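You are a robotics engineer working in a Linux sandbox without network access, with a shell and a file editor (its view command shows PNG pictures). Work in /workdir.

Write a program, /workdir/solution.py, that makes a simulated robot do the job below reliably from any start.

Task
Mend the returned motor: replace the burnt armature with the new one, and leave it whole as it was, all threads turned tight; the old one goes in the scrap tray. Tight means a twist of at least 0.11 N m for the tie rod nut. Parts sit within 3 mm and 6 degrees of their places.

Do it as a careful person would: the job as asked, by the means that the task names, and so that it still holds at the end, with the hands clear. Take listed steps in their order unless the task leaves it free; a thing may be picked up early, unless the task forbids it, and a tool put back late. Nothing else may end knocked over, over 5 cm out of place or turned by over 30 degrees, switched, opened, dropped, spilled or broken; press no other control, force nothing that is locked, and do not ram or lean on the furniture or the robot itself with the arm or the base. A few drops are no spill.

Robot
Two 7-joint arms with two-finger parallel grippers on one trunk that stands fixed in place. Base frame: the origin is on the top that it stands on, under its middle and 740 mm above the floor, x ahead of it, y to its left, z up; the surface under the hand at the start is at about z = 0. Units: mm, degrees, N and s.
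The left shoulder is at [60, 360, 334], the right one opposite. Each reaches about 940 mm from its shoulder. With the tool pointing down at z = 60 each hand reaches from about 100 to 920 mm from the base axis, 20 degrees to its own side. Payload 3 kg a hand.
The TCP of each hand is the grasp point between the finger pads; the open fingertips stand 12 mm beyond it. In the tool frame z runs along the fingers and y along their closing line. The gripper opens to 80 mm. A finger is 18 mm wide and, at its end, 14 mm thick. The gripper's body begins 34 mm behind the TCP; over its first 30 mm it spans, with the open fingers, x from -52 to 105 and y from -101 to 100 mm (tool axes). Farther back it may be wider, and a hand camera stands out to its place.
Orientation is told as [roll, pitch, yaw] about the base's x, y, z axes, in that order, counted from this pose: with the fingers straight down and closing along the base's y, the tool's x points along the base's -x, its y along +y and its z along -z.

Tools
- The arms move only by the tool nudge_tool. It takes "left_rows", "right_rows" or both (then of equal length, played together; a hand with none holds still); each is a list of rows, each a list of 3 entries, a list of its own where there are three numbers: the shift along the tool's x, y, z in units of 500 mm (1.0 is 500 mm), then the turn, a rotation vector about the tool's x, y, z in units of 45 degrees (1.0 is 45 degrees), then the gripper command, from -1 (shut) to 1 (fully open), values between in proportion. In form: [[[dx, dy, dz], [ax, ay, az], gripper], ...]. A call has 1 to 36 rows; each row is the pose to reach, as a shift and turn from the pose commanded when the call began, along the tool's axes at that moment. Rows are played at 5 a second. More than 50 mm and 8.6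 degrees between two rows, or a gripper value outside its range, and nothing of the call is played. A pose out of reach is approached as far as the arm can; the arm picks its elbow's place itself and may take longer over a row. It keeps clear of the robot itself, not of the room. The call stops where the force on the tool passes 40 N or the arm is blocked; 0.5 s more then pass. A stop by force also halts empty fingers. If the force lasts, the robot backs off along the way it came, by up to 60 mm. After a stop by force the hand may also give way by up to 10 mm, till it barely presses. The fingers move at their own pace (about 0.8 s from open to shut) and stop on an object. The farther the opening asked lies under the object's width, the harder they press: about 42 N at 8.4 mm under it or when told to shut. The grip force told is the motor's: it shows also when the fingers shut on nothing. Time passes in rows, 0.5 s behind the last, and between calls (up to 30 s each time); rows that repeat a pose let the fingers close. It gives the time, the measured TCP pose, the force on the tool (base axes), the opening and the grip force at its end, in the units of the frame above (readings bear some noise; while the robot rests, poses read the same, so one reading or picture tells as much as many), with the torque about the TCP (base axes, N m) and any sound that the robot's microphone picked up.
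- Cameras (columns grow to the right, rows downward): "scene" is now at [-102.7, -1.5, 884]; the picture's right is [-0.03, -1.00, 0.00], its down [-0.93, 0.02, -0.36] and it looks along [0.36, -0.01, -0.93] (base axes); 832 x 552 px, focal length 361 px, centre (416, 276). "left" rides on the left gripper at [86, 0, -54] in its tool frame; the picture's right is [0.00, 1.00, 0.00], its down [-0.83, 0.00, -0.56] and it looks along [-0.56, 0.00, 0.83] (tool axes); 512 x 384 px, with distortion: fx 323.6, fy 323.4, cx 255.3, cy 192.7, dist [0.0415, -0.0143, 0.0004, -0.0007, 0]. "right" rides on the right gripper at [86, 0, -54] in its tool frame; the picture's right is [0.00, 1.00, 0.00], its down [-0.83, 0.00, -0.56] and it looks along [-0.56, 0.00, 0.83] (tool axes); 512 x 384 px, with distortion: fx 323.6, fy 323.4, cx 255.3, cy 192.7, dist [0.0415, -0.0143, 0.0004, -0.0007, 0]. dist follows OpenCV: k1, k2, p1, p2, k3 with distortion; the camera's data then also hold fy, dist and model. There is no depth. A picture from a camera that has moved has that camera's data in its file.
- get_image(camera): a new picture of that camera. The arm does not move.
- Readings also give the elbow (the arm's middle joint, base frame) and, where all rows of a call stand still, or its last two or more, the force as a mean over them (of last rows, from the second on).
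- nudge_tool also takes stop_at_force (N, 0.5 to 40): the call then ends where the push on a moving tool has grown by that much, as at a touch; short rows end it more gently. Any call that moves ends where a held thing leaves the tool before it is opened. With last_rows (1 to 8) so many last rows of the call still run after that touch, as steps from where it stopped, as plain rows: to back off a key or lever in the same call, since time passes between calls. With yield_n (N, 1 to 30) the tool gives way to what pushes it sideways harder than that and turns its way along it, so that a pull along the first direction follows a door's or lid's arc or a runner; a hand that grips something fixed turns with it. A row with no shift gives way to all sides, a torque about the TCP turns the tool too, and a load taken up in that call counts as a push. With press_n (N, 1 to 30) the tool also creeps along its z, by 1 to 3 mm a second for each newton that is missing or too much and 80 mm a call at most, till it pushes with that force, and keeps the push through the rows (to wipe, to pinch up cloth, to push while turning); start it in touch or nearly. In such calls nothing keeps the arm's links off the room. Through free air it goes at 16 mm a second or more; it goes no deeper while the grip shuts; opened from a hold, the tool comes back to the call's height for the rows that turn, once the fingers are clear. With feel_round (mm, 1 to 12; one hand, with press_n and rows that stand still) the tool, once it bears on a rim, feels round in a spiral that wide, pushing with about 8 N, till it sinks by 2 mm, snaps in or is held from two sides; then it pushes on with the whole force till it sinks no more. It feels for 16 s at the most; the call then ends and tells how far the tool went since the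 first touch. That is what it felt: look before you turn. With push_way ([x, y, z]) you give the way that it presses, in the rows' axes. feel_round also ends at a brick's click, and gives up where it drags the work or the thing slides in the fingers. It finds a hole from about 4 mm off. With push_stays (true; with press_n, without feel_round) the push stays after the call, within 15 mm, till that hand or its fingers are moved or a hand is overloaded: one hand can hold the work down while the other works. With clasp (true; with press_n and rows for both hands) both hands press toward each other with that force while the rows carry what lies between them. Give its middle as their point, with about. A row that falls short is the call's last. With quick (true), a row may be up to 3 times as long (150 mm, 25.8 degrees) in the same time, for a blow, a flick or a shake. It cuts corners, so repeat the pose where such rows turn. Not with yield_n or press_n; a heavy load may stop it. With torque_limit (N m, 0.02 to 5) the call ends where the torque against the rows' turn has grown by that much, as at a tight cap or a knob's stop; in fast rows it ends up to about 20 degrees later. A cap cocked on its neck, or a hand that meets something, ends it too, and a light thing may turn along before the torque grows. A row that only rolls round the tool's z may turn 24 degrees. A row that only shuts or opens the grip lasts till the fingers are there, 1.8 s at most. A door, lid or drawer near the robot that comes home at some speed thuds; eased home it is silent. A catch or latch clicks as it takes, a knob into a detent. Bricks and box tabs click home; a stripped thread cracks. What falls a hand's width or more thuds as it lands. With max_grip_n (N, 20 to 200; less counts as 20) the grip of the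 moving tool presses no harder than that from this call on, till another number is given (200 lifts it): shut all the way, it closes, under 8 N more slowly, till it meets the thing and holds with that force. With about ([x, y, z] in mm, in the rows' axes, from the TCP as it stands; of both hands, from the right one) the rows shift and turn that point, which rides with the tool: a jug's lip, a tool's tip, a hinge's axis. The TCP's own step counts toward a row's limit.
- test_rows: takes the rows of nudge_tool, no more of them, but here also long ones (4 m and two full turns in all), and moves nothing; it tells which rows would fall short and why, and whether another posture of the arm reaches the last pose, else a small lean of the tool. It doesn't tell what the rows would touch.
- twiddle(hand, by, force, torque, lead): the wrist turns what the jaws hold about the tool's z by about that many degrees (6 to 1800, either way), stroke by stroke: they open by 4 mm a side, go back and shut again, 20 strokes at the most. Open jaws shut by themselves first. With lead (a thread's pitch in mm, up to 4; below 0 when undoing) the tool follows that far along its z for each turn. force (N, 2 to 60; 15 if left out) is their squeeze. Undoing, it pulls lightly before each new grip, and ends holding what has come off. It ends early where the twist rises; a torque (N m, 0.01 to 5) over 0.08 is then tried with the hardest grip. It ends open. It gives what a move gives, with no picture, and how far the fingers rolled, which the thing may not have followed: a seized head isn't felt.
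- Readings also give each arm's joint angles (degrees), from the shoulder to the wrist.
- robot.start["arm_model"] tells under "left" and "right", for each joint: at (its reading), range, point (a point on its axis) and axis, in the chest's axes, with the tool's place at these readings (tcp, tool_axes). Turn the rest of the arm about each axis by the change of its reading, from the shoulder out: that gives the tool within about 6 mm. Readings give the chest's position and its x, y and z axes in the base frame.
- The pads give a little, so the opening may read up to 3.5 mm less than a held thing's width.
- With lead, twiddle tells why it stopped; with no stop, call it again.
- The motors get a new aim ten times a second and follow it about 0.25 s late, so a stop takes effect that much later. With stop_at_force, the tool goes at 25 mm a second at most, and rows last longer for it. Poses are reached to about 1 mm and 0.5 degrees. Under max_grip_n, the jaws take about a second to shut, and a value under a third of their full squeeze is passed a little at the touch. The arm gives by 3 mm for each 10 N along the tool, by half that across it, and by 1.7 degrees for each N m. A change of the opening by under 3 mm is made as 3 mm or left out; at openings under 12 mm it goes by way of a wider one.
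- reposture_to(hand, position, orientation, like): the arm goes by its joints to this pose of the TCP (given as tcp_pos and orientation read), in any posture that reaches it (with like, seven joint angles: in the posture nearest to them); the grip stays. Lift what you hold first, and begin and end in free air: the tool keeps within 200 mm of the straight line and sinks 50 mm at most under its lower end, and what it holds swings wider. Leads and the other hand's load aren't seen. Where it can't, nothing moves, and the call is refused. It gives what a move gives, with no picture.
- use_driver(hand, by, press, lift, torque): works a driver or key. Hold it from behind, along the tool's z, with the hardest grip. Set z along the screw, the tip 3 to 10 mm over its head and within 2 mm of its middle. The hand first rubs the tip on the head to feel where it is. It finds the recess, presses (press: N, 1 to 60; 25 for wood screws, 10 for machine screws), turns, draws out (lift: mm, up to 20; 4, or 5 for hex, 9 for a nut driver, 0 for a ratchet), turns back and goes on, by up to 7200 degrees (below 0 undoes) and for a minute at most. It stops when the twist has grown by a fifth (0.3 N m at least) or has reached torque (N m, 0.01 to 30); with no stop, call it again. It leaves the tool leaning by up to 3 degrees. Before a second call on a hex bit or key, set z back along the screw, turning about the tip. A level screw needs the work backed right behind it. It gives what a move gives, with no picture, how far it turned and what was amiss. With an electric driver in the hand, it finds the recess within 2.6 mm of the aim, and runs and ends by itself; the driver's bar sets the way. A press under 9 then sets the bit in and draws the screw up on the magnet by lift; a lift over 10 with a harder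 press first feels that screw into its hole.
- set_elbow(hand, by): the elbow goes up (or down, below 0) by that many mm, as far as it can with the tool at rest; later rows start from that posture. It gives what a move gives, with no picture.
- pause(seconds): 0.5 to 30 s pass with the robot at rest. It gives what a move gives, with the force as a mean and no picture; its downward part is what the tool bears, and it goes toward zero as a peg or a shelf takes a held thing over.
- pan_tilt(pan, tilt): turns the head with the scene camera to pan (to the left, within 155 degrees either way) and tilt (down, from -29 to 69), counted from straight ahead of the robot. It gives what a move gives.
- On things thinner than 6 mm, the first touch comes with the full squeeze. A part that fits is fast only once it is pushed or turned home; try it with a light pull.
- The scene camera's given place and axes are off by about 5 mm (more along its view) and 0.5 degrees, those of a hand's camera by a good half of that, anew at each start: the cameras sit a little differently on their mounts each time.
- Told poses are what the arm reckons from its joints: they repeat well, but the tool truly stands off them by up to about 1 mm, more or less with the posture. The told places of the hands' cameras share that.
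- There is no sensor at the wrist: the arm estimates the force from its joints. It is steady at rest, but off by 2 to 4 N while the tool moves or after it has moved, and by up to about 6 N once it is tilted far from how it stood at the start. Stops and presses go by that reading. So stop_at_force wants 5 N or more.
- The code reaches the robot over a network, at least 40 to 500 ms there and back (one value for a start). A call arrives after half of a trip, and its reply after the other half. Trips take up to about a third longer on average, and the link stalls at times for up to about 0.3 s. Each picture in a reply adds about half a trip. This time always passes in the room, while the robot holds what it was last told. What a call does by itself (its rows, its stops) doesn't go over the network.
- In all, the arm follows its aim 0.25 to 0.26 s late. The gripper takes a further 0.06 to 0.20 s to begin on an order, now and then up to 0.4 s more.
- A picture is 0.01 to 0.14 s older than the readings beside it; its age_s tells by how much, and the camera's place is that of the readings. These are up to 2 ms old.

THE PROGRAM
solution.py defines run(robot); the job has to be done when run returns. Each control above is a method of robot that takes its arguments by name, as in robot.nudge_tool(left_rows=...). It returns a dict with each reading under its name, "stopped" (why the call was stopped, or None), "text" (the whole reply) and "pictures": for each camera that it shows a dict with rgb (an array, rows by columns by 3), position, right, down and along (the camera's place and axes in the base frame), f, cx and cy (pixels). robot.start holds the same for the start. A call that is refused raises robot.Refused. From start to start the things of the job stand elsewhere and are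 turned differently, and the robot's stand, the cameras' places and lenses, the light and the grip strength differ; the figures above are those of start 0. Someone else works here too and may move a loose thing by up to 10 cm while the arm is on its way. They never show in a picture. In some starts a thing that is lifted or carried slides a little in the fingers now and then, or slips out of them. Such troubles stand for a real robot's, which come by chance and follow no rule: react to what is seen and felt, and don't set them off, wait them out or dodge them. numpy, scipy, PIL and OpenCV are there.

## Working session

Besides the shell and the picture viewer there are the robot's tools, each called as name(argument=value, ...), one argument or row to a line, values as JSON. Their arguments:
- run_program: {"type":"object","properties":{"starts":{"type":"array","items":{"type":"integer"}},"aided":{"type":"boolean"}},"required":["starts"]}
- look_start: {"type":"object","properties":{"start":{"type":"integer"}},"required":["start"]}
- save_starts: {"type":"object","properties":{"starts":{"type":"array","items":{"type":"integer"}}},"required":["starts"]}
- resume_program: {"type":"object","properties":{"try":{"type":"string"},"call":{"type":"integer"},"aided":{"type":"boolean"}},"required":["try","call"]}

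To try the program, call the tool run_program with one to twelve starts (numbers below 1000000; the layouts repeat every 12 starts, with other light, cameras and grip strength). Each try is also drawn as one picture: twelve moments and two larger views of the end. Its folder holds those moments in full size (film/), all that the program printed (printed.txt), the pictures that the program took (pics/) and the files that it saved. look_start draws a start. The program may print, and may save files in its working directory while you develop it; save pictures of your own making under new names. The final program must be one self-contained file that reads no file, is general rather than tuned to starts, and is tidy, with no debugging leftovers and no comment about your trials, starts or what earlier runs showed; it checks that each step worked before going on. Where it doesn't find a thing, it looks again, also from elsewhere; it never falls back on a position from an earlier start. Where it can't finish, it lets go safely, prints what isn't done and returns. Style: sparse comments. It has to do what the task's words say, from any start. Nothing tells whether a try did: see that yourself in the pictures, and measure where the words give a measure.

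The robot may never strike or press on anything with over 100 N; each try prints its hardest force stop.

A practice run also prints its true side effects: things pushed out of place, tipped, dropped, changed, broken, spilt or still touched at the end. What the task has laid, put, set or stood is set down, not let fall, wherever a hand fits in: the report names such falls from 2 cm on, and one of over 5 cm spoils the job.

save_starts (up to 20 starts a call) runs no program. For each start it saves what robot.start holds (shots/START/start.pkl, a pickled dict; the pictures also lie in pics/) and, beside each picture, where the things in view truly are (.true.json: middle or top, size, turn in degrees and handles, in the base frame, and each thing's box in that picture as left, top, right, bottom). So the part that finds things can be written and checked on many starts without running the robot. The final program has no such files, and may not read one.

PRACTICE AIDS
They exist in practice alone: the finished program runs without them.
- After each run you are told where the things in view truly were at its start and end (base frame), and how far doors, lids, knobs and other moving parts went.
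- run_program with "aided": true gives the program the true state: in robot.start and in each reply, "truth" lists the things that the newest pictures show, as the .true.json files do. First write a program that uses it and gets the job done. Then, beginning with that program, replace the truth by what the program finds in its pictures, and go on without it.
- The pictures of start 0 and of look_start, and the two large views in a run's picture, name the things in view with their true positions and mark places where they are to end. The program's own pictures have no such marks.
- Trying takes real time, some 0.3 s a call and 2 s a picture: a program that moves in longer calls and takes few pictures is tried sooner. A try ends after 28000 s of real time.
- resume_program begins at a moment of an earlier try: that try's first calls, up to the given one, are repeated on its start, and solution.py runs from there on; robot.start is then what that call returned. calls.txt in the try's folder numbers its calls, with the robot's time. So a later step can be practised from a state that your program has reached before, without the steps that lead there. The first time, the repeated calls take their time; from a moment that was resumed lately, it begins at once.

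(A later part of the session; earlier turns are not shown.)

run_program(
  starts=[140,141,142,143,144,145,146,147,148,149,150,151],
  aided=true,
)

```text
start 140: the program ran to its end; ended at 1546 s after 724 calls; force stops 0; side effects: none; picture: runs/043_start140/film.png
truly, at the start (base frame, mm): motor housing middle [210.0, -150.0, 76.0], turned -90.0 degrees; new armature middle [276.0, -41.0, 15.0], turned -62.0 degrees; brush ring middle [210.0, -150.0, 82.0], turned -90.0 degrees; end shield middle [210.0, -150.0, 101.0], turned -90.0 degrees; tie rod nut middle [210.0, -119.0, 122.0], turned -90.0 degrees; tie rod nut middle [210.0, -181.0, 122.0], turned -90.0 degrees; scrap tray top [254.0, 181.0, 4.0], turned -68.0 degrees; returned motor leaflet middle [471.0, -270.0, 133.0], turned -78.0 degrees; parts bin middle [545.0, -670.0, 35.0], turned -90.0 degrees
truly, at the end (base frame, mm): motor housing middle [210.0, -150.0, 76.0], turned -91.0 degrees; new armature middle [209.0, -150.0, 64.0], turned 166.0 degrees; brush ring middle [210.0, -149.0, 82.0], turned -91.0 degrees; end shield middle [210.0, -150.0, 101.0], turned -91.0 degrees; tie rod nut middle [211.0, -119.0, 122.0], turned 116.0 degrees; tie rod nut middle [209.0, -181.0, 122.0], turned -69.0 degrees; burnt armature middle [256.0, 189.0, 19.0], turned 23.0 degrees; scrap tray top [254.0, 181.0, 4.0], turned -68.0 degrees
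Trouble in "take out the old armature": the right hand closed to 43 mm on a thing of 30 mm
The motor is mended and the burnt armature is in the scrap tray.

start 141: the program ran to its end; ended at 2105 s after 1021 calls; force stops 0; side effects: none; picture: runs/043_start141/film.png
truly, at the start (base frame, mm): motor housing middle [210.0, -150.0, 76.0], turned -90.0 degrees; new armature middle [244.0, -267.0, 15.0], turned -96.0 degrees; brush ring middle [210.0, -150.0, 82.0], turned -90.0 degrees; end shield middle [210.0, -150.0, 101.0], turned -90.0 degrees; tie rod nut middle [210.0, -119.0, 122.0], turned -90.0 degrees; tie rod nut middle [210.0, -181.0, 122.0], turned -90.0 degrees; scrap tray top [177.0, 139.0, 4.0], turned -106.0 degrees; returned motor leaflet middle [472.0, -79.0, 133.0], turned -81.0 degrees; parts bin middle [545.0, -670.0, 35.0], turned -90.0 degrees
truly, at the end (base frame, mm): motor housing middle [210.0, -150.0, 76.0], turned -90.0 degrees; new armature middle [211.0, -150.0, 64.0], turned -140.0 degrees; brush ring middle [211.0, -150.0, 82.0], turned 90.0 degrees; end shield middle [211.0, -150.0, 101.0], turned -90.0 degrees; tie rod nut middle [210.0, -119.0, 122.0], turned -102.0 degrees; tie rod nut middle [210.0, -181.0, 122.0], turned 107.0 degrees; burnt armature middle [182.0, 142.0, 19.0], turned 164.0 degrees; scrap tray top [177.0, 139.0, 4.0], turned -106.0 degrees
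Trouble in "take off the second nut": the second nut slipped out of the left hand
Trouble in "take off the ring": the ring slipped out of the left hand
Trouble in "fit the shield": the shield seems to have moved
Trouble in "fit the second nut": the second nut slipped out of the left hand
The motor is mended and the burnt armature is in the scrap tray.

start 142: the program ran to its end; ended at 1524 s after 724 calls; force stops 0; side effects: none; picture: runs/043_start142/film.png
truly, at the start (base frame, mm): motor housing middle [210.0, -150.0, 76.0], turned -90.0 degrees; new armature middle [99.0, -171.0, 15.0], turned 165.0 degrees; brush ring middle [210.0, -150.0, 82.0], turned -90.0 degrees; end shield middle [210.0, -150.0, 101.0], turned -90.0 degrees; tie rod nut middle [210.0, -119.0, 122.0], turned -90.0 degrees; tie rod nut middle [210.0, -181.0, 122.0], turned -90.0 degrees; scrap tray top [203.0, 109.0, 4.0], turned -98.0 degrees; returned motor leaflet middle [447.0, -253.0, 133.0], turned -96.0 degrees; parts bin middle [545.0, -670.0, 35.0], turned -90.0 degrees
truly, at the end (base frame, mm): motor housing middle [210.0, -149.0, 76.0], turned -90.0 degrees; new armature middle [211.0, -149.0, 64.0], turned 2.0 degrees; brush ring middle [211.0, -150.0, 82.0], turned -90.0 degrees; end shield middle [211.0, -149.0, 101.0], turned -90.0 degrees; tie rod nut middle [210.0, -118.0, 122.0], turned -126.0 degrees; tie rod nut middle [210.0, -180.0, 122.0], turned -65.0 degrees; burnt armature middle [198.0, 108.0, 19.0], turned -101.0 degrees; scrap tray top [203.0, 109.0, 4.0], turned -98.0 degrees
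The motor is mended and the burnt armature is in the scrap tray.

start 143: the program ran to its end; ended at 1541 s after 735 calls; force stops 0; side effects: none; picture: runs/043_start143/film.png
truly, at the start (base frame, mm): motor housing middle [210.0, -50.0, 76.0], turned -90.0 degrees; new armature middle [299.0, -141.0, 15.0], turned 100.0 degrees; brush ring middle [210.0, -50.0, 82.0], turned -90.0 degrees; end shield middle [210.0, -50.0, 101.0], turned -90.0 degrees; tie rod nut middle [210.0, -19.0, 122.0], turned -90.0 degrees; tie rod nut middle [210.0, -81.0, 122.0], turned -90.0 degrees; scrap tray top [135.0, 157.0, 4.0], turned -77.0 degrees; returned motor leaflet middle [522.0, 32.0, 133.0], turned -89.0 degrees; parts bin middle [545.0, 470.0, 35.0], turned -90.0 degrees
truly, at the end (base frame, mm): motor housing middle [210.0, -51.0, 76.0], turned -90.0 degrees; new armature middle [211.0, -51.0, 64.0], turned 23.0 degrees; brush ring middle [210.0, -51.0, 82.0], turned -90.0 degrees; end shield middle [210.0, -51.0, 101.0], turned -90.0 degrees; tie rod nut middle [210.0, -20.0, 122.0], turned -90.0 degrees; tie rod nut middle [210.0, -82.0, 122.0], turned -52.0 degrees; burnt armature middle [133.0, 139.0, 19.0], turned -167.0 degrees; scrap tray top [135.0, 157.0, 4.0], turned -77.0 degrees
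The motor is mended and the burnt armature is in the scrap tray.

start 144: the program ran to its end; ended at 1387 s after 722 calls; force stops 2, the hardest at 124 N; side effects: none; picture: runs/043_start144/film.png
truly, at the start (base frame, mm): motor housing middle [210.0, 0.0, 76.0], turned -90.0 degrees; new armature middle [131.0, -195.0, 15.0], turned -110.0 degrees; brush ring middle [210.0, 0.0, 82.0], turned -90.0 degrees; end shield middle [210.0, 0.0, 101.0], turned -90.0 degrees; tie rod nut middle [210.0, 31.0, 122.0], turned -90.0 degrees; tie rod nut middle [210.0, -31.0, 122.0], turned -90.0 degrees; scrap tray top [304.0, 300.0, 4.0], turned -63.0 degrees; returned motor leaflet middle [400.0, -90.0, 133.0], turned -89.0 degrees; scrap tray middle [304.0, 300.0, 15.0], turned -63.0 degrees; parts bin middle [545.0, 520.0, 35.0], turned -90.0 degrees
truly, at the end (base frame, mm): motor housing middle [211.0, 0.0, 76.0], turned -90.0 degrees; new armature middle [211.0, 0.0, 64.0], turned -139.0 degrees; brush ring middle [211.0, -1.0, 82.0], turned -90.0 degrees; brass spacer middle [211.0, -1.0, 98.0], turned -90.0 degrees; rear bearing middle [294.0, 32.0, 9.0], turned -73.0 degrees; end shield middle [197.0, 137.0, 14.0], turned -60.0 degrees; tie rod nut middle [268.0, 138.0, 7.0], turned -113.0 degrees; returned motor leaflet middle [400.0, -93.0, 133.0], turned -89.0 degrees; scrap tray middle [304.0, 300.0, 15.0], turned -63.0 degrees
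Trouble in "fit the bearing": the bearing slipped out of the left hand
Trouble in "fit the bearing": the left hand closed to 0 mm on a thing of 19 mm
Trouble in "fit the bearing": the left hand fell short of its aim
Trouble in "fit the bearing": the left hand closed to 0 mm on a thing of 19 mm
Trouble in "fit the bearing": the hand met something beside the bearing
Trouble in "fit the bearing": the hand met something beside the bearing
Trouble in "fit the bearing": the hand met something beside the bearing
Trouble in "fit the bearing": the left hand closed to 0 mm on a thing of 19 mm
Trouble in "fit the bearing": the left hand fell short of its aim
Trouble in "fit the bearing": the left hand fell short of its aim
Trouble in letting go: the left hand fell short of its aim
Trouble in letting go: the left hand fell short of its aim
Trouble in letting go: the left hand fell short of its aim
Trouble in letting go: the left hand fell short of its aim
Not done: fit the bearing, fit the shield, fit the first nut, fit the second nut, tighten the nuts, check the motor

start 145: the program ran to its end; ended at 1792 s after 751 calls; force stops 0; side effects: none; picture: runs/043_start145/film.png
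truly, at the start (base frame, mm): motor housing middle [210.0, -150.0, 76.0], turned -90.0 degrees; new armature middle [317.0, -256.0, 15.0], turned 134.0 degrees; brush ring middle [210.0, -150.0, 82.0], turned -90.0 degrees; end shield middle [210.0, -150.0, 101.0], turned -90.0 degrees; tie rod nut middle [210.0, -119.0, 122.0], turned -90.0 degrees; tie rod nut middle [210.0, -181.0, 122.0], turned -90.0 degrees; scrap tray top [251.0, 192.0, 4.0], turned -104.0 degrees; returned motor leaflet middle [504.0, -189.0, 133.0], turned -86.0 degrees; parts bin middle [545.0, -670.0, 35.0], turned -90.0 degrees
truly, at the end (base frame, mm): motor housing middle [210.0, -150.0, 76.0], turned -91.0 degrees; new armature middle [210.0, -149.0, 64.0], turned 47.0 degrees; brush ring middle [210.0, -149.0, 82.0], turned -90.0 degrees; end shield middle [210.0, -149.0, 101.0], turned -91.0 degrees; tie rod nut middle [210.0, -119.0, 122.0], turned -108.0 degrees; tie rod nut middle [210.0, -181.0, 122.0], turned -61.0 degrees; burnt armature middle [254.0, 190.0, 19.0], turned -14.0 degrees; scrap tray top [251.0, 192.0, 4.0], turned -104.0 degrees
Trouble in "lay the new armature ready": the armature seems to have moved
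The motor is mended and the burnt armature is in the scrap tray.

start 146: the program ran to its end; ended at 1708 s after 722 calls; force stops 0; side effects: none; picture: runs/043_start146/film.png
truly, at the start (base frame, mm): motor housing middle [210.0, -150.0, 76.0], turned -90.0 degrees; new armature middle [332.0, -263.0, 15.0], turned 130.0 degrees; brush ring middle [210.0, -150.0, 82.0], turned -90.0 degrees; end shield middle [210.0, -150.0, 101.0], turned -90.0 degrees; tie rod nut middle [210.0, -119.0, 122.0], turned -90.0 degrees; tie rod nut middle [210.0, -181.0, 122.0], turned -90.0 degrees; scrap tray top [204.0, 197.0, 4.0], turned -124.0 degrees; returned motor leaflet middle [501.0, -91.0, 133.0], turned -91.0 degrees; parts bin middle [545.0, -670.0, 35.0], turned -90.0 degrees
truly, at the end (base frame, mm): motor housing middle [210.0, -150.0, 76.0], turned -90.0 degrees; new armature middle [210.0, -150.0, 64.0], turned -138.0 degrees; brush ring middle [210.0, -150.0, 82.0], turned -90.0 degrees; end shield middle [210.0, -150.0, 101.0], turned -90.0 degrees; tie rod nut middle [210.0, -119.0, 122.0], turned -106.0 degrees; tie rod nut middle [211.0, -181.0, 122.0], turned -71.0 degrees; burnt armature middle [197.0, 195.0, 19.0], turned 147.0 degrees; scrap tray top [204.0, 197.0, 4.0], turned -124.0 degrees
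The motor is mended and the burnt armature is in the scrap tray.

start 147: the program ran to its end; ended at 311 s after 263 calls; force stops 0; side effects: none; picture: runs/043_start147/film.png
truly, at the start (base frame, mm): motor housing middle [210.0, -150.0, 76.0], turned -90.0 degrees; new armature middle [324.0, -341.0, 15.0], turned -110.0 degrees; brush ring middle [210.0, -150.0, 82.0], turned -90.0 degrees; end shield middle [210.0, -150.0, 101.0], turned -90.0 degrees; tie rod nut middle [210.0, -119.0, 122.0], turned -90.0 degrees; tie rod nut middle [210.0, -181.0, 122.0], turned -90.0 degrees; scrap tray top [216.0, 120.0, 4.0], turned -80.0 degrees; returned motor leaflet middle [493.0, -195.0, 133.0], turned -88.0 degrees; parts bin middle [545.0, -670.0, 35.0], turned -90.0 degrees
truly, at the end (base frame, mm): motor housing middle [210.0, -150.0, 76.0], turned -90.0 degrees; new armature middle [381.0, -422.0, 15.0], turned -137.0 degrees; brush ring middle [210.0, -150.0, 82.0], turned -90.0 degrees; end shield middle [210.0, -150.0, 101.0], turned -90.0 degrees; tie rod nut middle [210.0, -119.0, 122.0], turned -90.0 degrees; tie rod nut middle [210.0, -181.0, 122.0], turned -90.0 degrees; scrap tray top [216.0, 120.0, 4.0], turned -80.0 degrees; returned motor leaflet middle [494.0, -195.0, 133.0], turned -88.0 degrees; parts bin middle [545.0, -670.0, 35.0], turned -90.0 degrees
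Trouble in "lay the new armature ready": the armature seems to have moved
Trouble in "lay the new armature ready": the left hand closed to 0 mm on a thing of 30 mm
Trouble in "lay the new armature ready": the left hand closed to 0 mm on a thing of 30 mm
Trouble in "lay the new armature ready": the right hand closed to 0 mm on a thing of 30 mm
Trouble in "lay the new armature ready": the right hand closed to 0 mm on a thing of 30 mm
Trouble in "lay the new armature ready": the right hand closed to 0 mm on a thing of 30 mm
Trouble in "lay the new armature ready": the right hand closed to 0 mm on a thing of 30 mm
Trouble in "lay the new armature ready": the right hand closed to 0 mm on a thing of 30 mm
Trouble in "lay the new armature ready": the right hand fell short of its aim
Trouble in "lay the new armature ready": the right hand fell short of its aim
Trouble in letting go: the right hand fell short of its aim
Trouble in letting go: the right hand fell short of its aim
Trouble in letting go: the right hand fell short of its aim
Trouble in letting go: the right hand fell short of its aim
Not done: lay the new armature ready, take off the first nut, take off the second nut, take off the shield, take out the old armature, take off the bearing, take off the spacer, take off the ring, scrap the old armature, fit the armature, fit the ring, fit the spacer, fit the bearing, fit the shield, fit the first nut, fit the second nut, tighten the nuts, check the motor

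start 148: the program ran to its end; ended at 1675 s after 774 calls; force stops 0; side effects: none; picture: runs/043_start148/film.png
truly, at the start (base frame, mm): motor housing middle [210.0, -150.0, 76.0], turned -90.0 degrees; new armature middle [95.0, -142.0, 15.0], turned -74.0 degrees; brush ring middle [210.0, -150.0, 82.0], turned -90.0 degrees; end shield middle [210.0, -150.0, 101.0], turned -90.0 degrees; tie rod nut middle [210.0, -119.0, 122.0], turned -90.0 degrees; tie rod nut middle [210.0, -181.0, 122.0], turned -90.0 degrees; scrap tray top [246.0, 179.0, 4.0], turned -76.0 degrees; returned motor leaflet middle [461.0, -218.0, 133.0], turned -74.0 degrees; scrap tray middle [246.0, 179.0, 15.0], turned -76.0 degrees
truly, at the end (base frame, mm): motor housing middle [210.0, -150.0, 76.0], turned -91.0 degrees; new armature middle [209.0, -150.0, 64.0], turned 120.0 degrees; brush ring middle [210.0, -151.0, 82.0], turned -91.0 degrees; brass spacer middle [209.0, -151.0, 98.0], turned -107.0 degrees; rear bearing middle [209.0, -150.0, 112.0], turned -57.0 degrees; end shield middle [292.0, 29.0, 14.0], turned -61.0 degrees; tie rod nut middle [399.0, 210.0, 7.0], turned -171.0 degrees; tie rod nut middle [290.0, -234.0, 7.0], turned -38.0 degrees; burnt armature middle [246.0, 179.0, 19.0], turned 14.0 degrees; scrap tray top [246.0, 179.0, 4.0], turned -76.0 degrees
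Trouble in "lay the new armature ready": the armature seems to have moved
Trouble in "lay the new armature ready": the left hand closed to 0 mm on a thing of 30 mm
Trouble in "fit the bearing": the bearing slipped out of the left hand
Trouble in "fit the bearing": the right hand has no room at the bearing
Trouble in "fit the bearing": the right hand has no room at the bearing
Trouble in "fit the bearing": the right hand has no room at the bearing
Trouble in "fit the bearing": the right hand has no room at the bearing
Trouble in "fit the bearing": the right hand has no room at the bearing
Trouble in "fit the bearing": the right hand has no room at the bearing
Trouble in "fit the bearing": the right hand has no room at the bearing
Trouble in "fit the bearing": the right hand has no room at the bearing
Trouble in "fit the bearing": the right hand has no room at the bearing
Not done: fit the bearing, fit the shield, fit the first nut, fit the second nut, tighten the nuts, check the motor

start 149: the program ran to its end; ended at 1839 s after 881 calls; force stops 0; side effects: none; picture: runs/043_start149/film.png
truly, at the start (base frame, mm): motor housing middle [210.0, -150.0, 76.0], turned -90.0 degrees; new armature middle [340.0, -311.0, 15.0], turned 48.0 degrees; brush ring middle [210.0, -150.0, 82.0], turned -90.0 degrees; end shield middle [210.0, -150.0, 101.0], turned -90.0 degrees; tie rod nut middle [210.0, -119.0, 122.0], turned -90.0 degrees; tie rod nut middle [210.0, -181.0, 122.0], turned -90.0 degrees; scrap tray top [158.0, 88.0, 4.0], turned -89.0 degrees; returned motor leaflet middle [510.0, -77.0, 133.0], turned -93.0 degrees
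truly, at the end (base frame, mm): motor housing middle [210.0, -150.0, 76.0], turned -90.0 degrees; new armature middle [210.0, -150.0, 64.0], turned -119.0 degrees; brush ring middle [210.0, -150.0, 82.0], turned -90.0 degrees; end shield middle [209.0, -150.0, 101.0], turned -90.0 degrees; tie rod nut middle [209.0, -119.0, 122.0], turned -108.0 degrees; tie rod nut middle [210.0, -181.0, 122.0], turned -50.0 degrees; burnt armature middle [159.0, 88.0, 19.0], turned 0.0 degrees; scrap tray top [158.0, 88.0, 4.0], turned -89.0 degrees
Trouble in "lay the new armature ready": the armature seems to have moved
Trouble in "fit the armature": the armature slipped out of the left hand
Trouble in "fit the armature": the armature seems to have moved
The motor is mended and the burnt armature is in the scrap tray.

start 150: the program ran to its end; ended at 1991 s after 802 calls; force stops 1, the hardest at 40 N; side effects: none; picture: runs/043_start150/film.png
truly, at the start (base frame, mm): motor housing middle [210.0, -150.0, 76.0], turned -90.0 degrees; new armature middle [275.0, -271.0, 15.0], turned 137.0 degrees; brush ring middle [210.0, -150.0, 82.0], turned -90.0 degrees; end shield middle [210.0, -150.0, 101.0], turned -90.0 degrees; tie rod nut middle [210.0, -119.0, 122.0], turned -90.0 degrees; tie rod nut middle [210.0, -181.0, 122.0], turned -90.0 degrees; scrap tray top [181.0, 173.0, 4.0], turned -105.0 degrees; returned motor leaflet middle [491.0, -31.0, 133.0], turned -86.0 degrees; parts bin middle [545.0, -670.0, 35.0], turned -90.0 degrees
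truly, at the end (base frame, mm): motor housing middle [210.0, -150.0, 76.0], turned -89.0 degrees; new armature middle [210.0, -150.0, 64.0], turned -166.0 degrees; brush ring middle [210.0, -150.0, 82.0], turned -89.0 degrees; end shield middle [210.0, -150.0, 101.0], turned -90.0 degrees; tie rod nut middle [209.0, -119.0, 122.0], turned -112.0 degrees; tie rod nut middle [210.0, -181.0, 122.0], turned -44.0 degrees; burnt armature middle [169.0, 158.0, 19.0], turned 166.0 degrees; scrap tray top [181.0, 173.0, 4.0], turned -105.0 degrees
Trouble in "take off the shield": the shield slipped out of the left hand
The motor is mended and the burnt armature is in the scrap tray.

start 151: the program ran to its end; ended at 1944 s after 949 calls; force stops 1, the hardest at 40 N; side effects: none; picture: runs/043_start151/film.png
truly, at the start (base frame, mm): motor housing middle [210.0, 50.0, 76.0], turned -90.0 degrees; new armature middle [236.0, -38.0, 15.0], turned -162.0 degrees; brush ring middle [210.0, 50.0, 82.0], turned -90.0 degrees; end shield middle [210.0, 50.0, 101.0], turned -90.0 degrees; tie rod nut middle [210.0, 81.0, 122.0], turned -90.0 degrees; tie rod nut middle [210.0, 19.0, 122.0], turned -90.0 degrees; scrap tray top [321.0, 361.0, 4.0], turned -87.0 degrees; returned motor leaflet middle [457.0, -4.0, 133.0], turned -78.0 degrees; parts bin middle [545.0, 570.0, 35.0], turned -90.0 degrees; scrap tray middle [321.0, 361.0, 15.0], turned -87.0 degrees
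truly, at the end (base frame, mm): motor housing middle [210.0, 50.0, 76.0], turned -91.0 degrees; new armature middle [210.0, 50.0, 64.0], turned -76.0 degrees; brush ring middle [210.0, 51.0, 82.0], turned -92.0 degrees; end shield middle [210.0, 51.0, 101.0], turned -92.0 degrees; tie rod nut middle [211.0, 81.0, 122.0], turned -89.0 degrees; tie rod nut middle [210.0, 19.0, 122.0], turned -64.0 degrees; burnt armature middle [313.0, 369.0, 19.0], turned 143.0 degrees; scrap tray top [321.0, 361.0, 4.0], turned -87.0 degrees
Trouble in "lay the new armature ready": the armature slipped out of the left hand
Trouble in "lay the new armature ready": the armature slipped out of the left hand
Trouble in "fit the armature": the armature slipped out of the right hand
Trouble in "fit the bearing": the bearing seems to have moved
Trouble in "fit the bearing": the bearing slipped out of the left hand
The motor is mended and the burnt armature is in the scrap tray.
```

```bash
cd /workdir; cat dev/b.sh dev/show.sh dev/tail.py; grep -n "Trouble\|####\|stopped" runs/043_start144/log.txt | cut -c1-220 | tail -50
```

```text
#!/bin/bash
# usage: b.sh RUN FROM TO [grep -v extra] [width]
/workdir/dev/show.sh $1 ${2:-0} ${3:-99} 900 | grep -v "reposture(\[\|\.look()\|truth scrap\|> measure\|> confirm\|\.hold(\|STOP.*touch\|> spot_for\|> present\|free_hands\|> recover\|${4:-XXXX}" | sed 's/ypr\[[^]]*\] e\[[^]]*\]//; s/ j\[.*//; s/<function[^>]*>[^>]*>[^>]*>//; s/<generator[^>]*>//; s/  */ /g; s/\[ /[/g' | cut -c1-${5:-150}
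#!/bin/bash
# usage: show.sh RUNPREFIX [FROMSTEP] [TOSTEP] [width]
f=$(ls -d /workdir/runs/$1* | head -1)/log.txt
awk -v a=${2:-0} -v b=${3:-99} '/==== STEP/{s=$3} s>=a && s<=b' $f | grep -v "odd #\|fall short\|reaches(\|^  File\|^    [a-z_]*[ (]\?.*\^\^\|~~" | sed 's/ -> None//; s/the force on the tool changed by as much.*/touch/' | cut -c1-${4:-190}


# ---- dev tail ----
import pickle, base64, functools, traceback, time as _time
np.set_printoptions(suppress=True, precision=2, linewidth=250)
LOG = open('log.txt', 'w')
DEPTH = [0]


def log(*a):
    print(' ' * DEPTH[0], *a, file=LOG, flush=True)


def short(v):
    if isinstance(v, Fit):
        return 'Fit(%.2f %s %.1f)' % (v.score, v.place, v.yaw)
    if isinstance(v, Shape):
        return next((k for k, s in globals().items() if s is v), 'shape')
    if isinstance(v, Arm):
        return v.name[0].upper()
    if isinstance(v, Grasp):
        return 'Grasp(%s %s)' % (v.site, np.array(v[1:]))
    if isinstance(v, np.ndarray) and v.shape == (3, 3):
        return 'ypr%s' % Rotation.from_matrix(v @ DOWN_AXES).as_euler('ZXY', degrees=True)[[0, 2, 1]].round(1)
    if isinstance(v, (list, tuple)) and len(v) > 4:
        return '[%d]' % len(v)
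    if isinstance(v, (list, tuple)):
        return '(' + ' '.join(map(short, v)) + ')'
    if isinstance(v, (float, np.floating)):
        return '%.2f' % v
    if isinstance(v, (View, Job, Bench)):
        return ''
    return str(v)


def state(a):
    return '| #%d t%.0f p%s %s e%s F%s T%.2f gap %.1f/%.0f j%s' % (CALLS[0], a.rig.readings['time_s'], a.place, short(a.axes), a.place - a.aim, a.reading('wrist_force'), a.reading('torque')[2], a.gap, a.reading('finger_force'), a.reading('joint angles')[[0, 2, 4, 6]].astype(int))


def spy(cls, names, before=False):
    for n in names.split():
        if not hasattr(cls, n):
            continue
        def make(f, n=n):
            @functools.wraps(f)
            def g(self, *a, **k):
                head = '%s%s(%s)' % (short(self) + '.' if cls is Arm else '', n, ' '.join([short(x) for x in a] + ['%s=%s' % (x, short(y)) for x, y in k.items()]))
                if before:
                    log('>', head)
                    DEPTH[0] += 1
                try:
                    r = f(self, *a, **k)
                except Mishap as m:
                    log('!!', head, m, state(self) if cls is Arm else '')
                    raise
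                finally:
                    if before:
                        DEPTH[0] -= 1
                if not before or r is not None:
                    log(head if not before else '< ' + n, '->', short(r), state(self) if cls is Arm else getattr(self, 'askew', None) or '')
                if n in TRUTH_AFTER:
                    truth()
                return r
            return g
        setattr(cls, n, make(getattr(cls, n)))


CALLS, PICS = [0], [0]
LAST = {}
SHOWN = {}
TRUTH_AFTER = {'look'}


def truth():
    for t in LAST.get('truth', []):
        if any(n in t['name'] for n in ('leaflet', 'bin')):
            continue
        c = t.get('centre') or t.get('top')
        line = '%s %s yaw %s tilt %s' % (t['name'], c, t.get('yaw'), t.get('tilt'))
        if line not in SHOWN:
            SHOWN[line] = 1
            log('      truth', line)


_call = Rig.call


def call(self, control, **arguments):
    CALLS[0] += 1
    r = _call(self, control, **arguments)
    LAST.update(r)
    if control == 'twiddle':
        log('   TWIDDLE', ' / '.join(l for l in r['text'].split('\n') if not l.startswith(('left_', 'right_', 'chest', 'head', 'time', 'truth')))[:500])
    if r.get('stopped'):
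        log('   STOP #%d' % CALLS[0], control, r['stopped'][:150])
        if 'left the tool' in r['stopped']:
            log('#### SLIP', self.left.load, self.left.place, self.right.load, self.right.place, r['time_s'])
    odd = {k: v for k, v in r.items() if not k.startswith(('left_', 'right_', 'left j', 'right j', 'chest', 'head', 'time', 'text', 'truth', 'pict', 'stop', 'taken', 'every row'))}
    if odd:
        log('   odd #%d' % CALLS[0], str(odd)[:260])
    return r


Rig.call = call
spy(Arm, 'feel settle close_on release twiddle look reposture hold roll')
spy(View, 'locate search discord trace')
spy(Bench, 'best_grasp reaches')
spy(Job, ' '.join(n for n in vars(Job) if not n.startswith('_') and n not in ('steps', 'site', 'views', 'attempt', 'sightings', 'spare_is_ready', 'overview', 'is_sideways', 'is_ready', 'core_grasp', 'is_at_handover', 'engage', 'hand_for', 'swing_right', 'withdraw', 'hunt', 'isolate') and callable(getattr(Job, n))), True)

_steps, _init, _run = Job.steps, Job.__init__, run
ARM_KEYS = 'aim aim_axes doubt grip load foot skew hang camera_shift held_gap grasp'.split()


def dump(job):
    plain = lambda v: ('Fit', tuple(v)) if isinstance(v, Fit) else v
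    return dict(calls=CALLS[0], things={k: tuple(v) for k, v in job.things.items()},
                arms=[{k: (tuple(a.grasp) if k == 'grasp' and a.grasp else getattr(a, k)) for k in ARM_KEYS if hasattr(a, k)} for a in (job.left, job.right)],
                reserved={k: tuple(v) for k, v in job.reserved.items()},
                rest={k: plain(v) for k, v in vars(job).items() if k not in ('rig', 'bench', 'left', 'right', 'things', 'reserved')})


def steps(self):
    out, states = [], {}
    for i, (what, step) in enumerate(_steps(self)):
        def go(i=i, what=what, step=step):
            log('==== STEP', i, what, 'after call', CALLS[0], 't', self.rig.readings['time_s'])
            if i not in states:
                states[i] = pickle.dumps(dump(self))
                pickle.dump(states, open('states.pkl', 'wb'))
            return step()
        if FIRST <= i <= FINAL:
            out.append((what, go))
    return out


def init(self, robot):
    _init(self, robot)
    JOB.append(self)
    if STATE:
        s = pickle.loads(base64.b64decode(STATE))
        CALLS[0] = s['calls']
        self.things.update({k: Fit(*v) for k, v in s['things'].items()})
        self.reserved.update({k: Fit(*v) for k, v in s['reserved'].items()})
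        for a, d in zip((self.left, self.right), s['arms']):
            vars(a).update(d)
            a.grasp = a.grasp and (SIDE if a.grasp[1:5] == SIDE[1:5] else Grasp(*a.grasp))
        vars(self).update({k: Fit(*v[1]) if isinstance(v, tuple) and v[:1] == ('Fit',) else v for k, v in s['rest'].items()})


JOB = []
Job.steps, Job.__init__ = steps, init


def run(robot):
    try:
        _run(robot)
        log('==== END calls', CALLS[0], 't', LAST.get('time_s'))
    except Exception:
        log('==== CRASH', traceback.format_exc())
        print('CRASH', traceback.format_exc()[-300:])
        for cam in ('left', 'right', 'scene'):
            JOB[0].rig.call('get_image', camera=cam)
            truth()
58:        STOP #39 nudge_tool stopped in row 19 (left hand): the force on the tool changed by as much as was asked; the commanded pose now lies on the row's line, as far along as t
85:       STOP #58 nudge_tool stopped in row 15 (left hand): the force on the tool changed by as much as was asked; the commanded pose now lies on the row's line, as far along as t
120:      TWIDDLE fingers rolled: -280.0 / strokes: 2 / stopped: it has come off its thread and is still held
130:       STOP #106 nudge_tool stopped in row 19 (left hand): the force on the tool changed by as much as was asked; the commanded pose now lies on the row's line, as far along as t
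137:       STOP #112 nudge_tool stopped in row 14 (left hand): the force on the tool changed by as much as was asked; the commanded pose now lies on the row's line, as far along as t
172:      TWIDDLE fingers rolled: -270.0 / strokes: 2 / stopped: it has come off its thread and is still held
182:       STOP #161 nudge_tool stopped in row 19 (left hand): the force on the tool changed by as much as was asked; the commanded pose now lies on the row's line, as far along as t
189:       STOP #167 nudge_tool stopped in row 35 (left hand): the force on the tool changed by as much as was asked; the commanded pose now lies on the row's line, as far along as t
203:       STOP #179 nudge_tool stopped in row 19 (left hand): the force on the tool changed by as much as was asked; the commanded pose now lies on the row's line, as far along as t
211:       STOP #188 nudge_tool stopped in row 28 (left hand): the force on the tool changed by as much as was asked; the commanded pose now lies on the row's line, as far along as t
241:       STOP #231 nudge_tool stopped in row 26 (left hand): the force on the tool changed by as much as was asked; the commanded pose now lies on the row's line, as far along as t
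256:       STOP #249 nudge_tool stopped in row 19 (left hand): the force on the tool changed by as much as was asked; the commanded pose now lies on the row's line, as far along as t
265:       STOP #262 nudge_tool stopped in row 30 (left hand): the force on the tool changed by as much as was asked; the commanded pose now lies on the row's line, as far along as t
280:       STOP #280 nudge_tool stopped in row 17 (left hand): the force on the tool changed by as much as was asked; the commanded pose now lies on the row's line, as far along as t
305:       STOP #300 nudge_tool stopped in row 16 (right hand): the force on the tool changed by as much as was asked; the commanded pose now lies on the row's line, as far along as 
359:        STOP #364 nudge_tool stopped in row 27 (left hand): the force on the tool changed by as much as was asked; the commanded pose now lies on the row's line, as far along as t
373:      STOP #389 nudge_tool stopped in row 27 (left hand): the force on the tool changed by as much as was asked; the commanded pose now lies on the row's line, as far along as t
378:       STOP #395 nudge_tool stopped in row 27 (left hand): the force on the tool changed by as much as was asked; the commanded pose now lies on the row's line, as far along as t
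416:      STOP #423 nudge_tool stopped in row 11 (left hand): the force on the tool changed by as much as was asked; the commanded pose now lies on the row's line, as far along as t
419:      STOP #430 nudge_tool stopped in row 11 (left hand): the force on the tool changed by as much as was asked; the commanded pose now lies on the row's line, as far along as t
422:      STOP #433 nudge_tool stopped in row 35 (left hand): the force on the tool changed by as much as was asked; the commanded pose now lies on the row's line, as far along as t
427:       STOP #440 nudge_tool stopped in row 6 (left hand): the force on the tool changed by as much as was asked; the commanded pose now lies on the row's line, as far along as th
464:      STOP #464 nudge_tool stopped in row 19 (left hand): the force on the tool changed by as much as was asked; the commanded pose now lies on the row's line, as far along as t
469:       STOP #470 nudge_tool stopped in row 34 (left hand): the force on the tool changed by as much as was asked; the commanded pose now lies on the row's line, as far along as t
548:        STOP #523 nudge_tool stopped in row 22 (left hand): the force on the tool changed by as much as was asked; the commanded pose now lies on the row's line, as far along as t
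550:        STOP #524 nudge_tool stopped in row 1 (left hand): the force on the tool passed its limit at 124 N (the readings are from after the stop); the commanded pose is now the me
589:        STOP #551 nudge_tool stopped in row 22 (left hand): the force on the tool changed by as much as was asked; the commanded pose now lies on the row's line, as far along as t
624:        STOP #576 nudge_tool stopped in row 10 (left hand): the force on the tool changed by as much as was asked; the commanded pose now lies on the row's line, as far along as t
658:        STOP #600 nudge_tool stopped in row 11 (left hand): the force on the tool changed by as much as was asked; the commanded pose now lies on the row's line, as far along as t
692:        STOP #624 nudge_tool stopped in row 12 (left hand): the force on the tool changed by as much as was asked; the commanded pose now lies on the row's line, as far along as t
727:        STOP #645 nudge_tool stopped in row 22 (left hand): the force on the tool changed by as much as was asked; the commanded pose now lies on the row's line, as far along as t
729:        STOP #646 nudge_tool stopped in row 1 (left hand): the force on the tool passed its limit at 75 N (the readings are from after the stop); the commanded pose is now the mea
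```

```bash
cd /workdir && sed -n 470,600p runs/043_start144/log.txt | grep -v "odd #\|reaches(" | sed 's/  */ /g; s/\[ /[/g' | cut -c1-250
```

```text
 L.feel([211.39 -0.03 108.3 ] 7 1.50) -> True | #470 t1084 p[211.7 -0.7 114.7] ypr[-89.9 -0.1 0. ] e[0. 0. 0.] F[1.7 0.4 4. ] T-0.13 gap 8.6/0 j[85 -18 0 -23]
 < touch -> 102.60 
 < probe -> 94.60 
 ==== STEP 13 fit the bearing after call 471 t 1085.9
 > fit(bearing)
 > measure_site(bearing)
 > measure(L RODS Fit(0.70 [211.39 -0.03 0. ] -89.8))
 L.look() -> | #474 t1089 p[211.3 0.8 177.7] ypr[-22. 0.1 0.1] e[-0.07 0.61 -0.22] F[-0.1 -0.3 1.3] T-0.02 gap 8.6/0 j[72 -5 -2 46]
 truth brass spacer [211.0, 0.0, 98.0] yaw -90.0 tilt 0
 locate(RODS Fit(0.70 [211.39 -0.03 0. ] -89.8) 8.00) -> Fit(0.70 [211.62 -0.3 0. ] -89.5) 
 L.look() -> | #477 t1095 p[211.3 -0.1 178. ] ypr[157.7 -0.1 -0.1] e[-0.07 -0.05 -0. ] F[-1.1 0.1 1.8] T-0.02 gap 8.6/0 j[95 -30 -10 -127]
 locate(RODS Fit(0.70 [211.62 -0.3 0. ] -89.5) 8.00) -> Fit(0.78 [211.59 -0.18 0. ] -89.6) 
 < measure -> Fit(0.70 [211.61 -0.24 0. ] -89.6) 
 > fetch(bearing)
 > find(bearing)
 > examine(L bearing Fit(-1.04 [364. 414. 0.] 30.0))
 > measure(L BEARING Fit(-1.04 [364. 414. 0.] 30.0) 14)
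 L.look() -> | #480 t1102 p[362. 414.7 65. ] ypr[-124.7 0.3 -0.3] e[-0.49 -0.1 0.44] F[-1.8 0.3 2. ] T-0.05 gap 8.6/0 j[23 -29 11 -142]
 locate(BEARING Fit(-1.04 [364. 414. 0.] 30.0) 14) -> Fit(0.62 [361.11 416.24 0. ] 30.0) 
 L.look() -> | #483 t1108 p[363.7 414.1 63.4] ypr[55. -0.1 -0.2] e[-0.2 0.04 0.23] F[0.2 -0.5 1.6] T-0.06 gap 8.6/0 j[53 -50 44 13]
 locate(BEARING Fit(0.62 [361.11 416.24 0. ] 30.0) 14) -> Fit(0.61 [360.47 415.51 0. ] 30.0) 
 < measure -> Fit(0.61 [360.79 415.88 0. ] 30.0) 
 < examine -> Fit(0.61 [360.79 415.88 0. ] 30.0) 
 < find -> L 
 > pick(L bearing [720])
 best_grasp(L [720] bearing) -> Grasp([0. 0. 13.5] [19. 35. 0. 0. 0. 0.]) 
 > take(L bearing Grasp([0. 0. 13.5] [19. 35. 0. 0. 0. 0.]) 6)
 > confirm(L bearing)
 L.look() -> | #489 t1113 p[361.2 416.2 59.2] ypr[29.8 -0.1 -0.1] e[0.28 0.28 0.48] F[-0.5 -0.9 3. ] T-0.13 gap 35.6/0 j[42 -41 43 -11]
 L.feel([360.79 415.88 13.5 ]) -> False | #490 t1118 p[361.1 415.8 13. ] ypr[29.8 -0.1 -0.1] e[0.31 -0.08 -0.5 ] F[0.6 -0.4 3.3] T-0.01 gap 35.6/0 j[23 -16 81 -43]
 L.close_on(19 7 6.00) -> None | #491 t1119 p[361.1 415.8 13.1] ypr[29.9 -0.1 -0.1] e[0.31 -0.08 -0.4 ] F[0.6 -0.3 3.7] T-0.01 gap 17.2/31 j[23 -16 81 -43]
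 L.hold(bearing Fit(0.61 [360.79 415.88 0. ] 30.0) Grasp([0. 0. 13.5] [19. 35. 0. 0. 0. 0.])) -> None | #491 t1119 p[361.1 415.8 13.1] ypr[29.9 -0.1 -0.1] e[0.31 -0.08 -0.4 ] F[0.6 -0.3 3.7] T-0.01 gap 17.2/31 j[23 -16 81 -43]
 < pick -> L 
 > lower_onto(bearing)
 !! lower_onto(bearing) the bearing slipped out of the left hand 
 !! fit(bearing) the bearing slipped out of the left hand 
 > recover()
 > free_hands()
 > find(bearing <generator object Job.sightings at 0x7f46940282a0>)
 L.look() -> | #499 t1133 p[246.6 -37.4 244.8] ypr[-80. 25. -0.2] e[-0.5 0.25 -0.41] F[-0.3 -1. -0.3] T-0.17 gap 20.1/0 j[71 -4 -5 -10]
 truth rear bearing [294.0, 32.0, 9.0] yaw -73.0 tilt 90
 search(BEARING [237.6 17.8 0. ] 200 <bound method Bench.vacant of <<run_path>.Bench object at 0x7f46942be3c0>>) -> Fit(0.69 [172.73 63.83 0. ] 0.0) 
 > examine(L bearing Fit(0.69 [172.73 63.83 0. ] 0.0))
 > look_over(L bearing Fit(0.69 [172.73 63.83 0. ] 0.0))
 L.look() -> | #502 t1135 p[200.7 15. 205.4] ypr[-60.1 24.9 0.1] e[-0.11 -0.11 0.06] F[1. -2.8 2.4] T-0.12 gap 20.1/0 j[70 -3 2 5]
 search(BEARING [172.73 63.83 0. ] 25) -> Fit(0.58 [172.37 63. 0. ] 0.0) 
 < look_over -> Fit(0.58 [172.37 63. 0. ] 0.0) {'bearing': 'unclear'}
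 > measure(L BEARING Fit(0.58 [172.37 63. 0. ] 0.0) 14)
 L.look() -> | #505 t1137 p[172.5 63. 168.6] ypr[-23.9 5.1 0.1] e[0.14 0.02 0.45] F[-0.1 -1.5 2.6] T0.04 gap 20.1/0 j[68 0 6 39]
 locate(BEARING Fit(0.58 [172.37 63. 0. ] 0.0) 14) -> Fit(0.46 [173.37 62.91 0. ] 0.0) 
 < examine -> Fit(0.58 [172.37 63. 0. ] 0.0) {'bearing': 'unclear'}
 < find -> L {'bearing': 'unclear'}
 ==== STEP 13 fit the bearing after call 505 t 1137.4
 > fit(bearing)
 > measure_site(bearing)
 > measure(L RODS Fit(0.70 [211.61 -0.24 0. ] -89.6))
 L.look() -> | #508 t1139 p[212.2 -0.3 177.9] ypr[-22.2 0.4 0. ] e[0.51 -0.06 -0.08] F[-1. -1.4 1.9] T0.03 gap 20.1/0 j[64 2 1 43]
 locate(RODS Fit(0.70 [211.61 -0.24 0. ] -89.6) 8.00) -> Fit(0.67 [210.79 0.5 0. ] -89.9) 
 L.look() -> | #511 t1145 p[211.8 -0.4 177.3] ypr[157.7 0. 0.1] e[0.17 -0.14 -0.6 ] F[-1.3 0.1 2.5] T0.03 gap 20.1/0 j[84 -18 -6 -130]
 locate(RODS Fit(0.67 [210.79 0.5 0. ] -89.9) 8.00) -> Fit(0.76 [211.71 -0.13 0. ] -89.7) 
 < measure -> Fit(0.67 [211.25 0.18 0. ] -89.8) {'bearing': 'unclear'}
 > fetch(bearing)
 > find(bearing)
 > examine(L bearing Fit(0.58 [172.37 63. 0. ] 0.0))
 > look_over(L bearing Fit(0.58 [172.37 63. 0. ] 0.0))
 L.look() -> | #514 t1150 p[200.2 13.7 205.6] ypr[-59.9 24.9 0. ] e[-0.24 -0.53 0.23] F[0.2 -3.2 -0.5] T-0.23 gap 20.1/0 j[65 1 3 4]
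 search(BEARING [172.37 63. 0. ] 25) -> Fit(0.58 [172.29 63.17 0. ] 0.0) 
 < look_over -> Fit(0.58 [172.29 63.17 0. ] 0.0) {'bearing': 'unclear'}
 > measure(L BEARING Fit(0.58 [172.29 63.17 0. ] 0.0) 14)
 L.look() -> | #517 t1153 p[172.9 62.8 168. ] ypr[-24.2 5. -0. ] e[0.52 -0.32 0.03] F[-0.3 -2.2 3.5] T-0.06 gap 20.1/0 j[66 2 7 38]
 locate(BEARING Fit(0.58 [172.29 63.17 0. ] 0.0) 14) -> Fit(0.45 [173.23 63.42 0. ] 0.0) 
 < examine -> Fit(0.58 [172.29 63.17 0. ] 0.0) {'bearing': 'unclear'}
 < find -> L {'bearing': 'unclear'}
 > pick(L bearing [720])
 best_grasp(L [720] bearing) -> Grasp([0. 0. 14.5] [19. 31. 324. -12. 0. 19.]) 
 > take(L bearing Grasp([0. 0. 14.5] [19. 31. 324. -12. 0. 19.]) 6)
 STOP #523 nudge_tool stopped in row 22 (left hand): the force on the tool changed by as much as was asked; the commanded pose now lies on the row's line, as far along as t
 L.feel([172.29 63.17 14.5 ]) -> True | #523 t1164 p[172.5 62.5 20.5] ypr[-36. -11.9 -0.1] e[0. 0. 0.] F[-0.4 -0.4 2.6] T-0.07 gap 31.0/0 j[-5 55 -112 118]
 STOP #524 nudge_tool stopped in row 1 (left hand): the force on the tool passed its limit at 124 N (the readings are from after the stop); the commanded pose is now the me
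 !! L.close_on(19 7 6.00) the left hand closed to 0 mm on a thing of 19 mm | #525 t1167 p[172.4 64.1 22.1] ypr[-36.1 -11.9 0. ] e[-0.1 0. 0. ] F[0.8 -0.3 -1.2] T-0.12 gap 0.0/0 j[-5 55 -111 118]
 !! take(L bearing Grasp([0. 0. 14.5] [19. 31. 324. -12. 0. 19.]) 6) the left hand closed to 0 mm on a thing of 19 mm 
 !! pick(L bearing [720]) the left hand closed to 0 mm on a thing of 19 mm 
 !! fetch(bearing) the left hand closed to 0 mm on a thing of 19 mm 
 !! fit(bearing) the left hand closed to 0 mm on a thing of 19 mm 
 > recover()
 > free_hands()
 !! free_hands() the left hand fell short of its aim 
 !! recover() the left hand fell short of its aim 
 > recover()
 > free_hands()
 ==== STEP 13 fit the bearing after call 530 t 1175.8
 > fit(bearing)
 > measure_site(bearing)
 > measure(L RODS Fit(0.67 [211.25 0.18 0. ] -89.8))
 L.reposture([270. -60. 330.]) -> None | #533 t1182 p[270. -60.2 330.1] ypr[-108.5 -0.2 0.1] e[0. 0. 0.] F[0. 0.6 2.9] T0.02 gap 26.1/0 j[62 1 0 -45]
 L.look() -> | #536 t1185 p[210.7 1.6 178.3] ypr[-21.8 0.1 0.1] e[-0.19 0.64 0.02] F[0.6 -1.2 2.3] T-0.10 gap 26.1/0 j[52 15 5 41]
 locate(RODS Fit(0.67 [211.25 0.18 0. ] -89.8) 8.00) -> Fit(0.63 [211.36 -0.02 0. ] -89.5) 
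 L.look() -> | #539 t1190 p[211.2 0.1 177.4] ypr[157.6 0.1 0.1] e[-0.07 -0.03 -0.42] F[1. -1.3 1.2] T-0.01 gap 26.1/0 j[74 -7 -2 -133]
 locate(RODS Fit(0.63 [211.36 -0.02 0. ] -89.5) 8.00) -> Fit(0.77 [211.64 -0.21 0. ] -89.6) 
 < measure -> Fit(0.63 [211.5 -0.12 0. ] -89.6) {'bearing': 'unclear'}
 > fetch(bearing)
 > find(bearing)
 > examine(L bearing Fit(0.58 [172.29 63.17 0. ] 0.0))
 > look_over(L bearing Fit(0.58 [172.29 63.17 0. ] 0.0))
 L.look() -> | #542 t1196 p[200.5 14.2 205.5] ypr[-59.9 25.1 0.3] e[0.07 -0.23 0.12] F[1.2 -2.8 -0.1] T-0.19 gap 26.1/0 j[55 11 3 4]
 search(BEARING [172.29 63.17 0. ] 25) -> Fit(0.57 [172.16 63.23 0. ] 0.0) 
 < look_over -> Fit(0.57 [172.16 63.23 0. ] 0.0) {'bearing': 'unclear'}
 > measure(L BEARING Fit(0.57 [172.16 63.23 0. ] 0.0) 14)
 L.look() -> | #545 t1198 p[172.7 63.9 167.9] ypr[-24. 5.1 -0.1] e[0.42 0.55 -0.07] F[1.8 -1.8 2.5] T-0.08 gap 26.1/0 j[56 13 14 33]
 locate(BEARING Fit(0.57 [172.16 63.23 0. ] 0.0) 14) -> Fit(0.45 [173.49 62.9 0. ] 0.0) 
 < examine -> Fit(0.57 [172.16 63.23 0. ] 0.0) {'bearing': 'unclear'}
 < find -> L {'bearing': 'unclear'}
 > pick(L bearing [720])
 best_grasp(L [720] bearing) -> Grasp([0. 0. 14.5] [19. 31. 300. -12. 0. 19.]) 
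 > take(L bearing Grasp([0. 0. 14.5] [19. 31. 300. -12. 0. 19.]) 6)
 STOP #551 nudge_tool stopped in row 22 (left hand): the force on the tool changed by as much as was asked; the commanded pose now lies on the row's line, as far along as t
 L.feel([172.16 63.23 14.5 ]) -> True | #551 t1212 p[172.3 63.8 21. ] ypr[-59.9 -12. -0.2] e[0. 0. 0.] F[-0.7 -0.5 1.4] T0.00 gap 31.0/0 j[43 34 38 -23]
 !! L.close_on(19 7 6.00) the left hand closed to 0 mm on a thing of 19 mm | #552 t1213 p[172.4 63.9 22.1] ypr[-59.9 -12. -0.2] e[0.1 0.1 1.1] F[-0.7 1.9 7. ] T-0.04 gap 0.0/24 j[43 34 39 -23]
 !! take(L bearing Grasp([0. 0. 14.5] [19. 31. 300. -12. 0. 19.]) 6) the left hand closed to 0 mm on a thing of 19 mm 
 !! pick(L bearing [720]) the left hand closed to 0 mm on a thing of 19 mm 
 !! fetch(bearing) the left hand closed to 0 mm on a thing of 19 mm 
 !! fit(bearing) the left hand closed to 0 mm on a thing of 19 mm 
 > recover()
 > free_hands()
 ==== STEP 13 fit the bearing after call 555 t 1220.3
 > fit(bearing)
 > measure_site(bearing)
```

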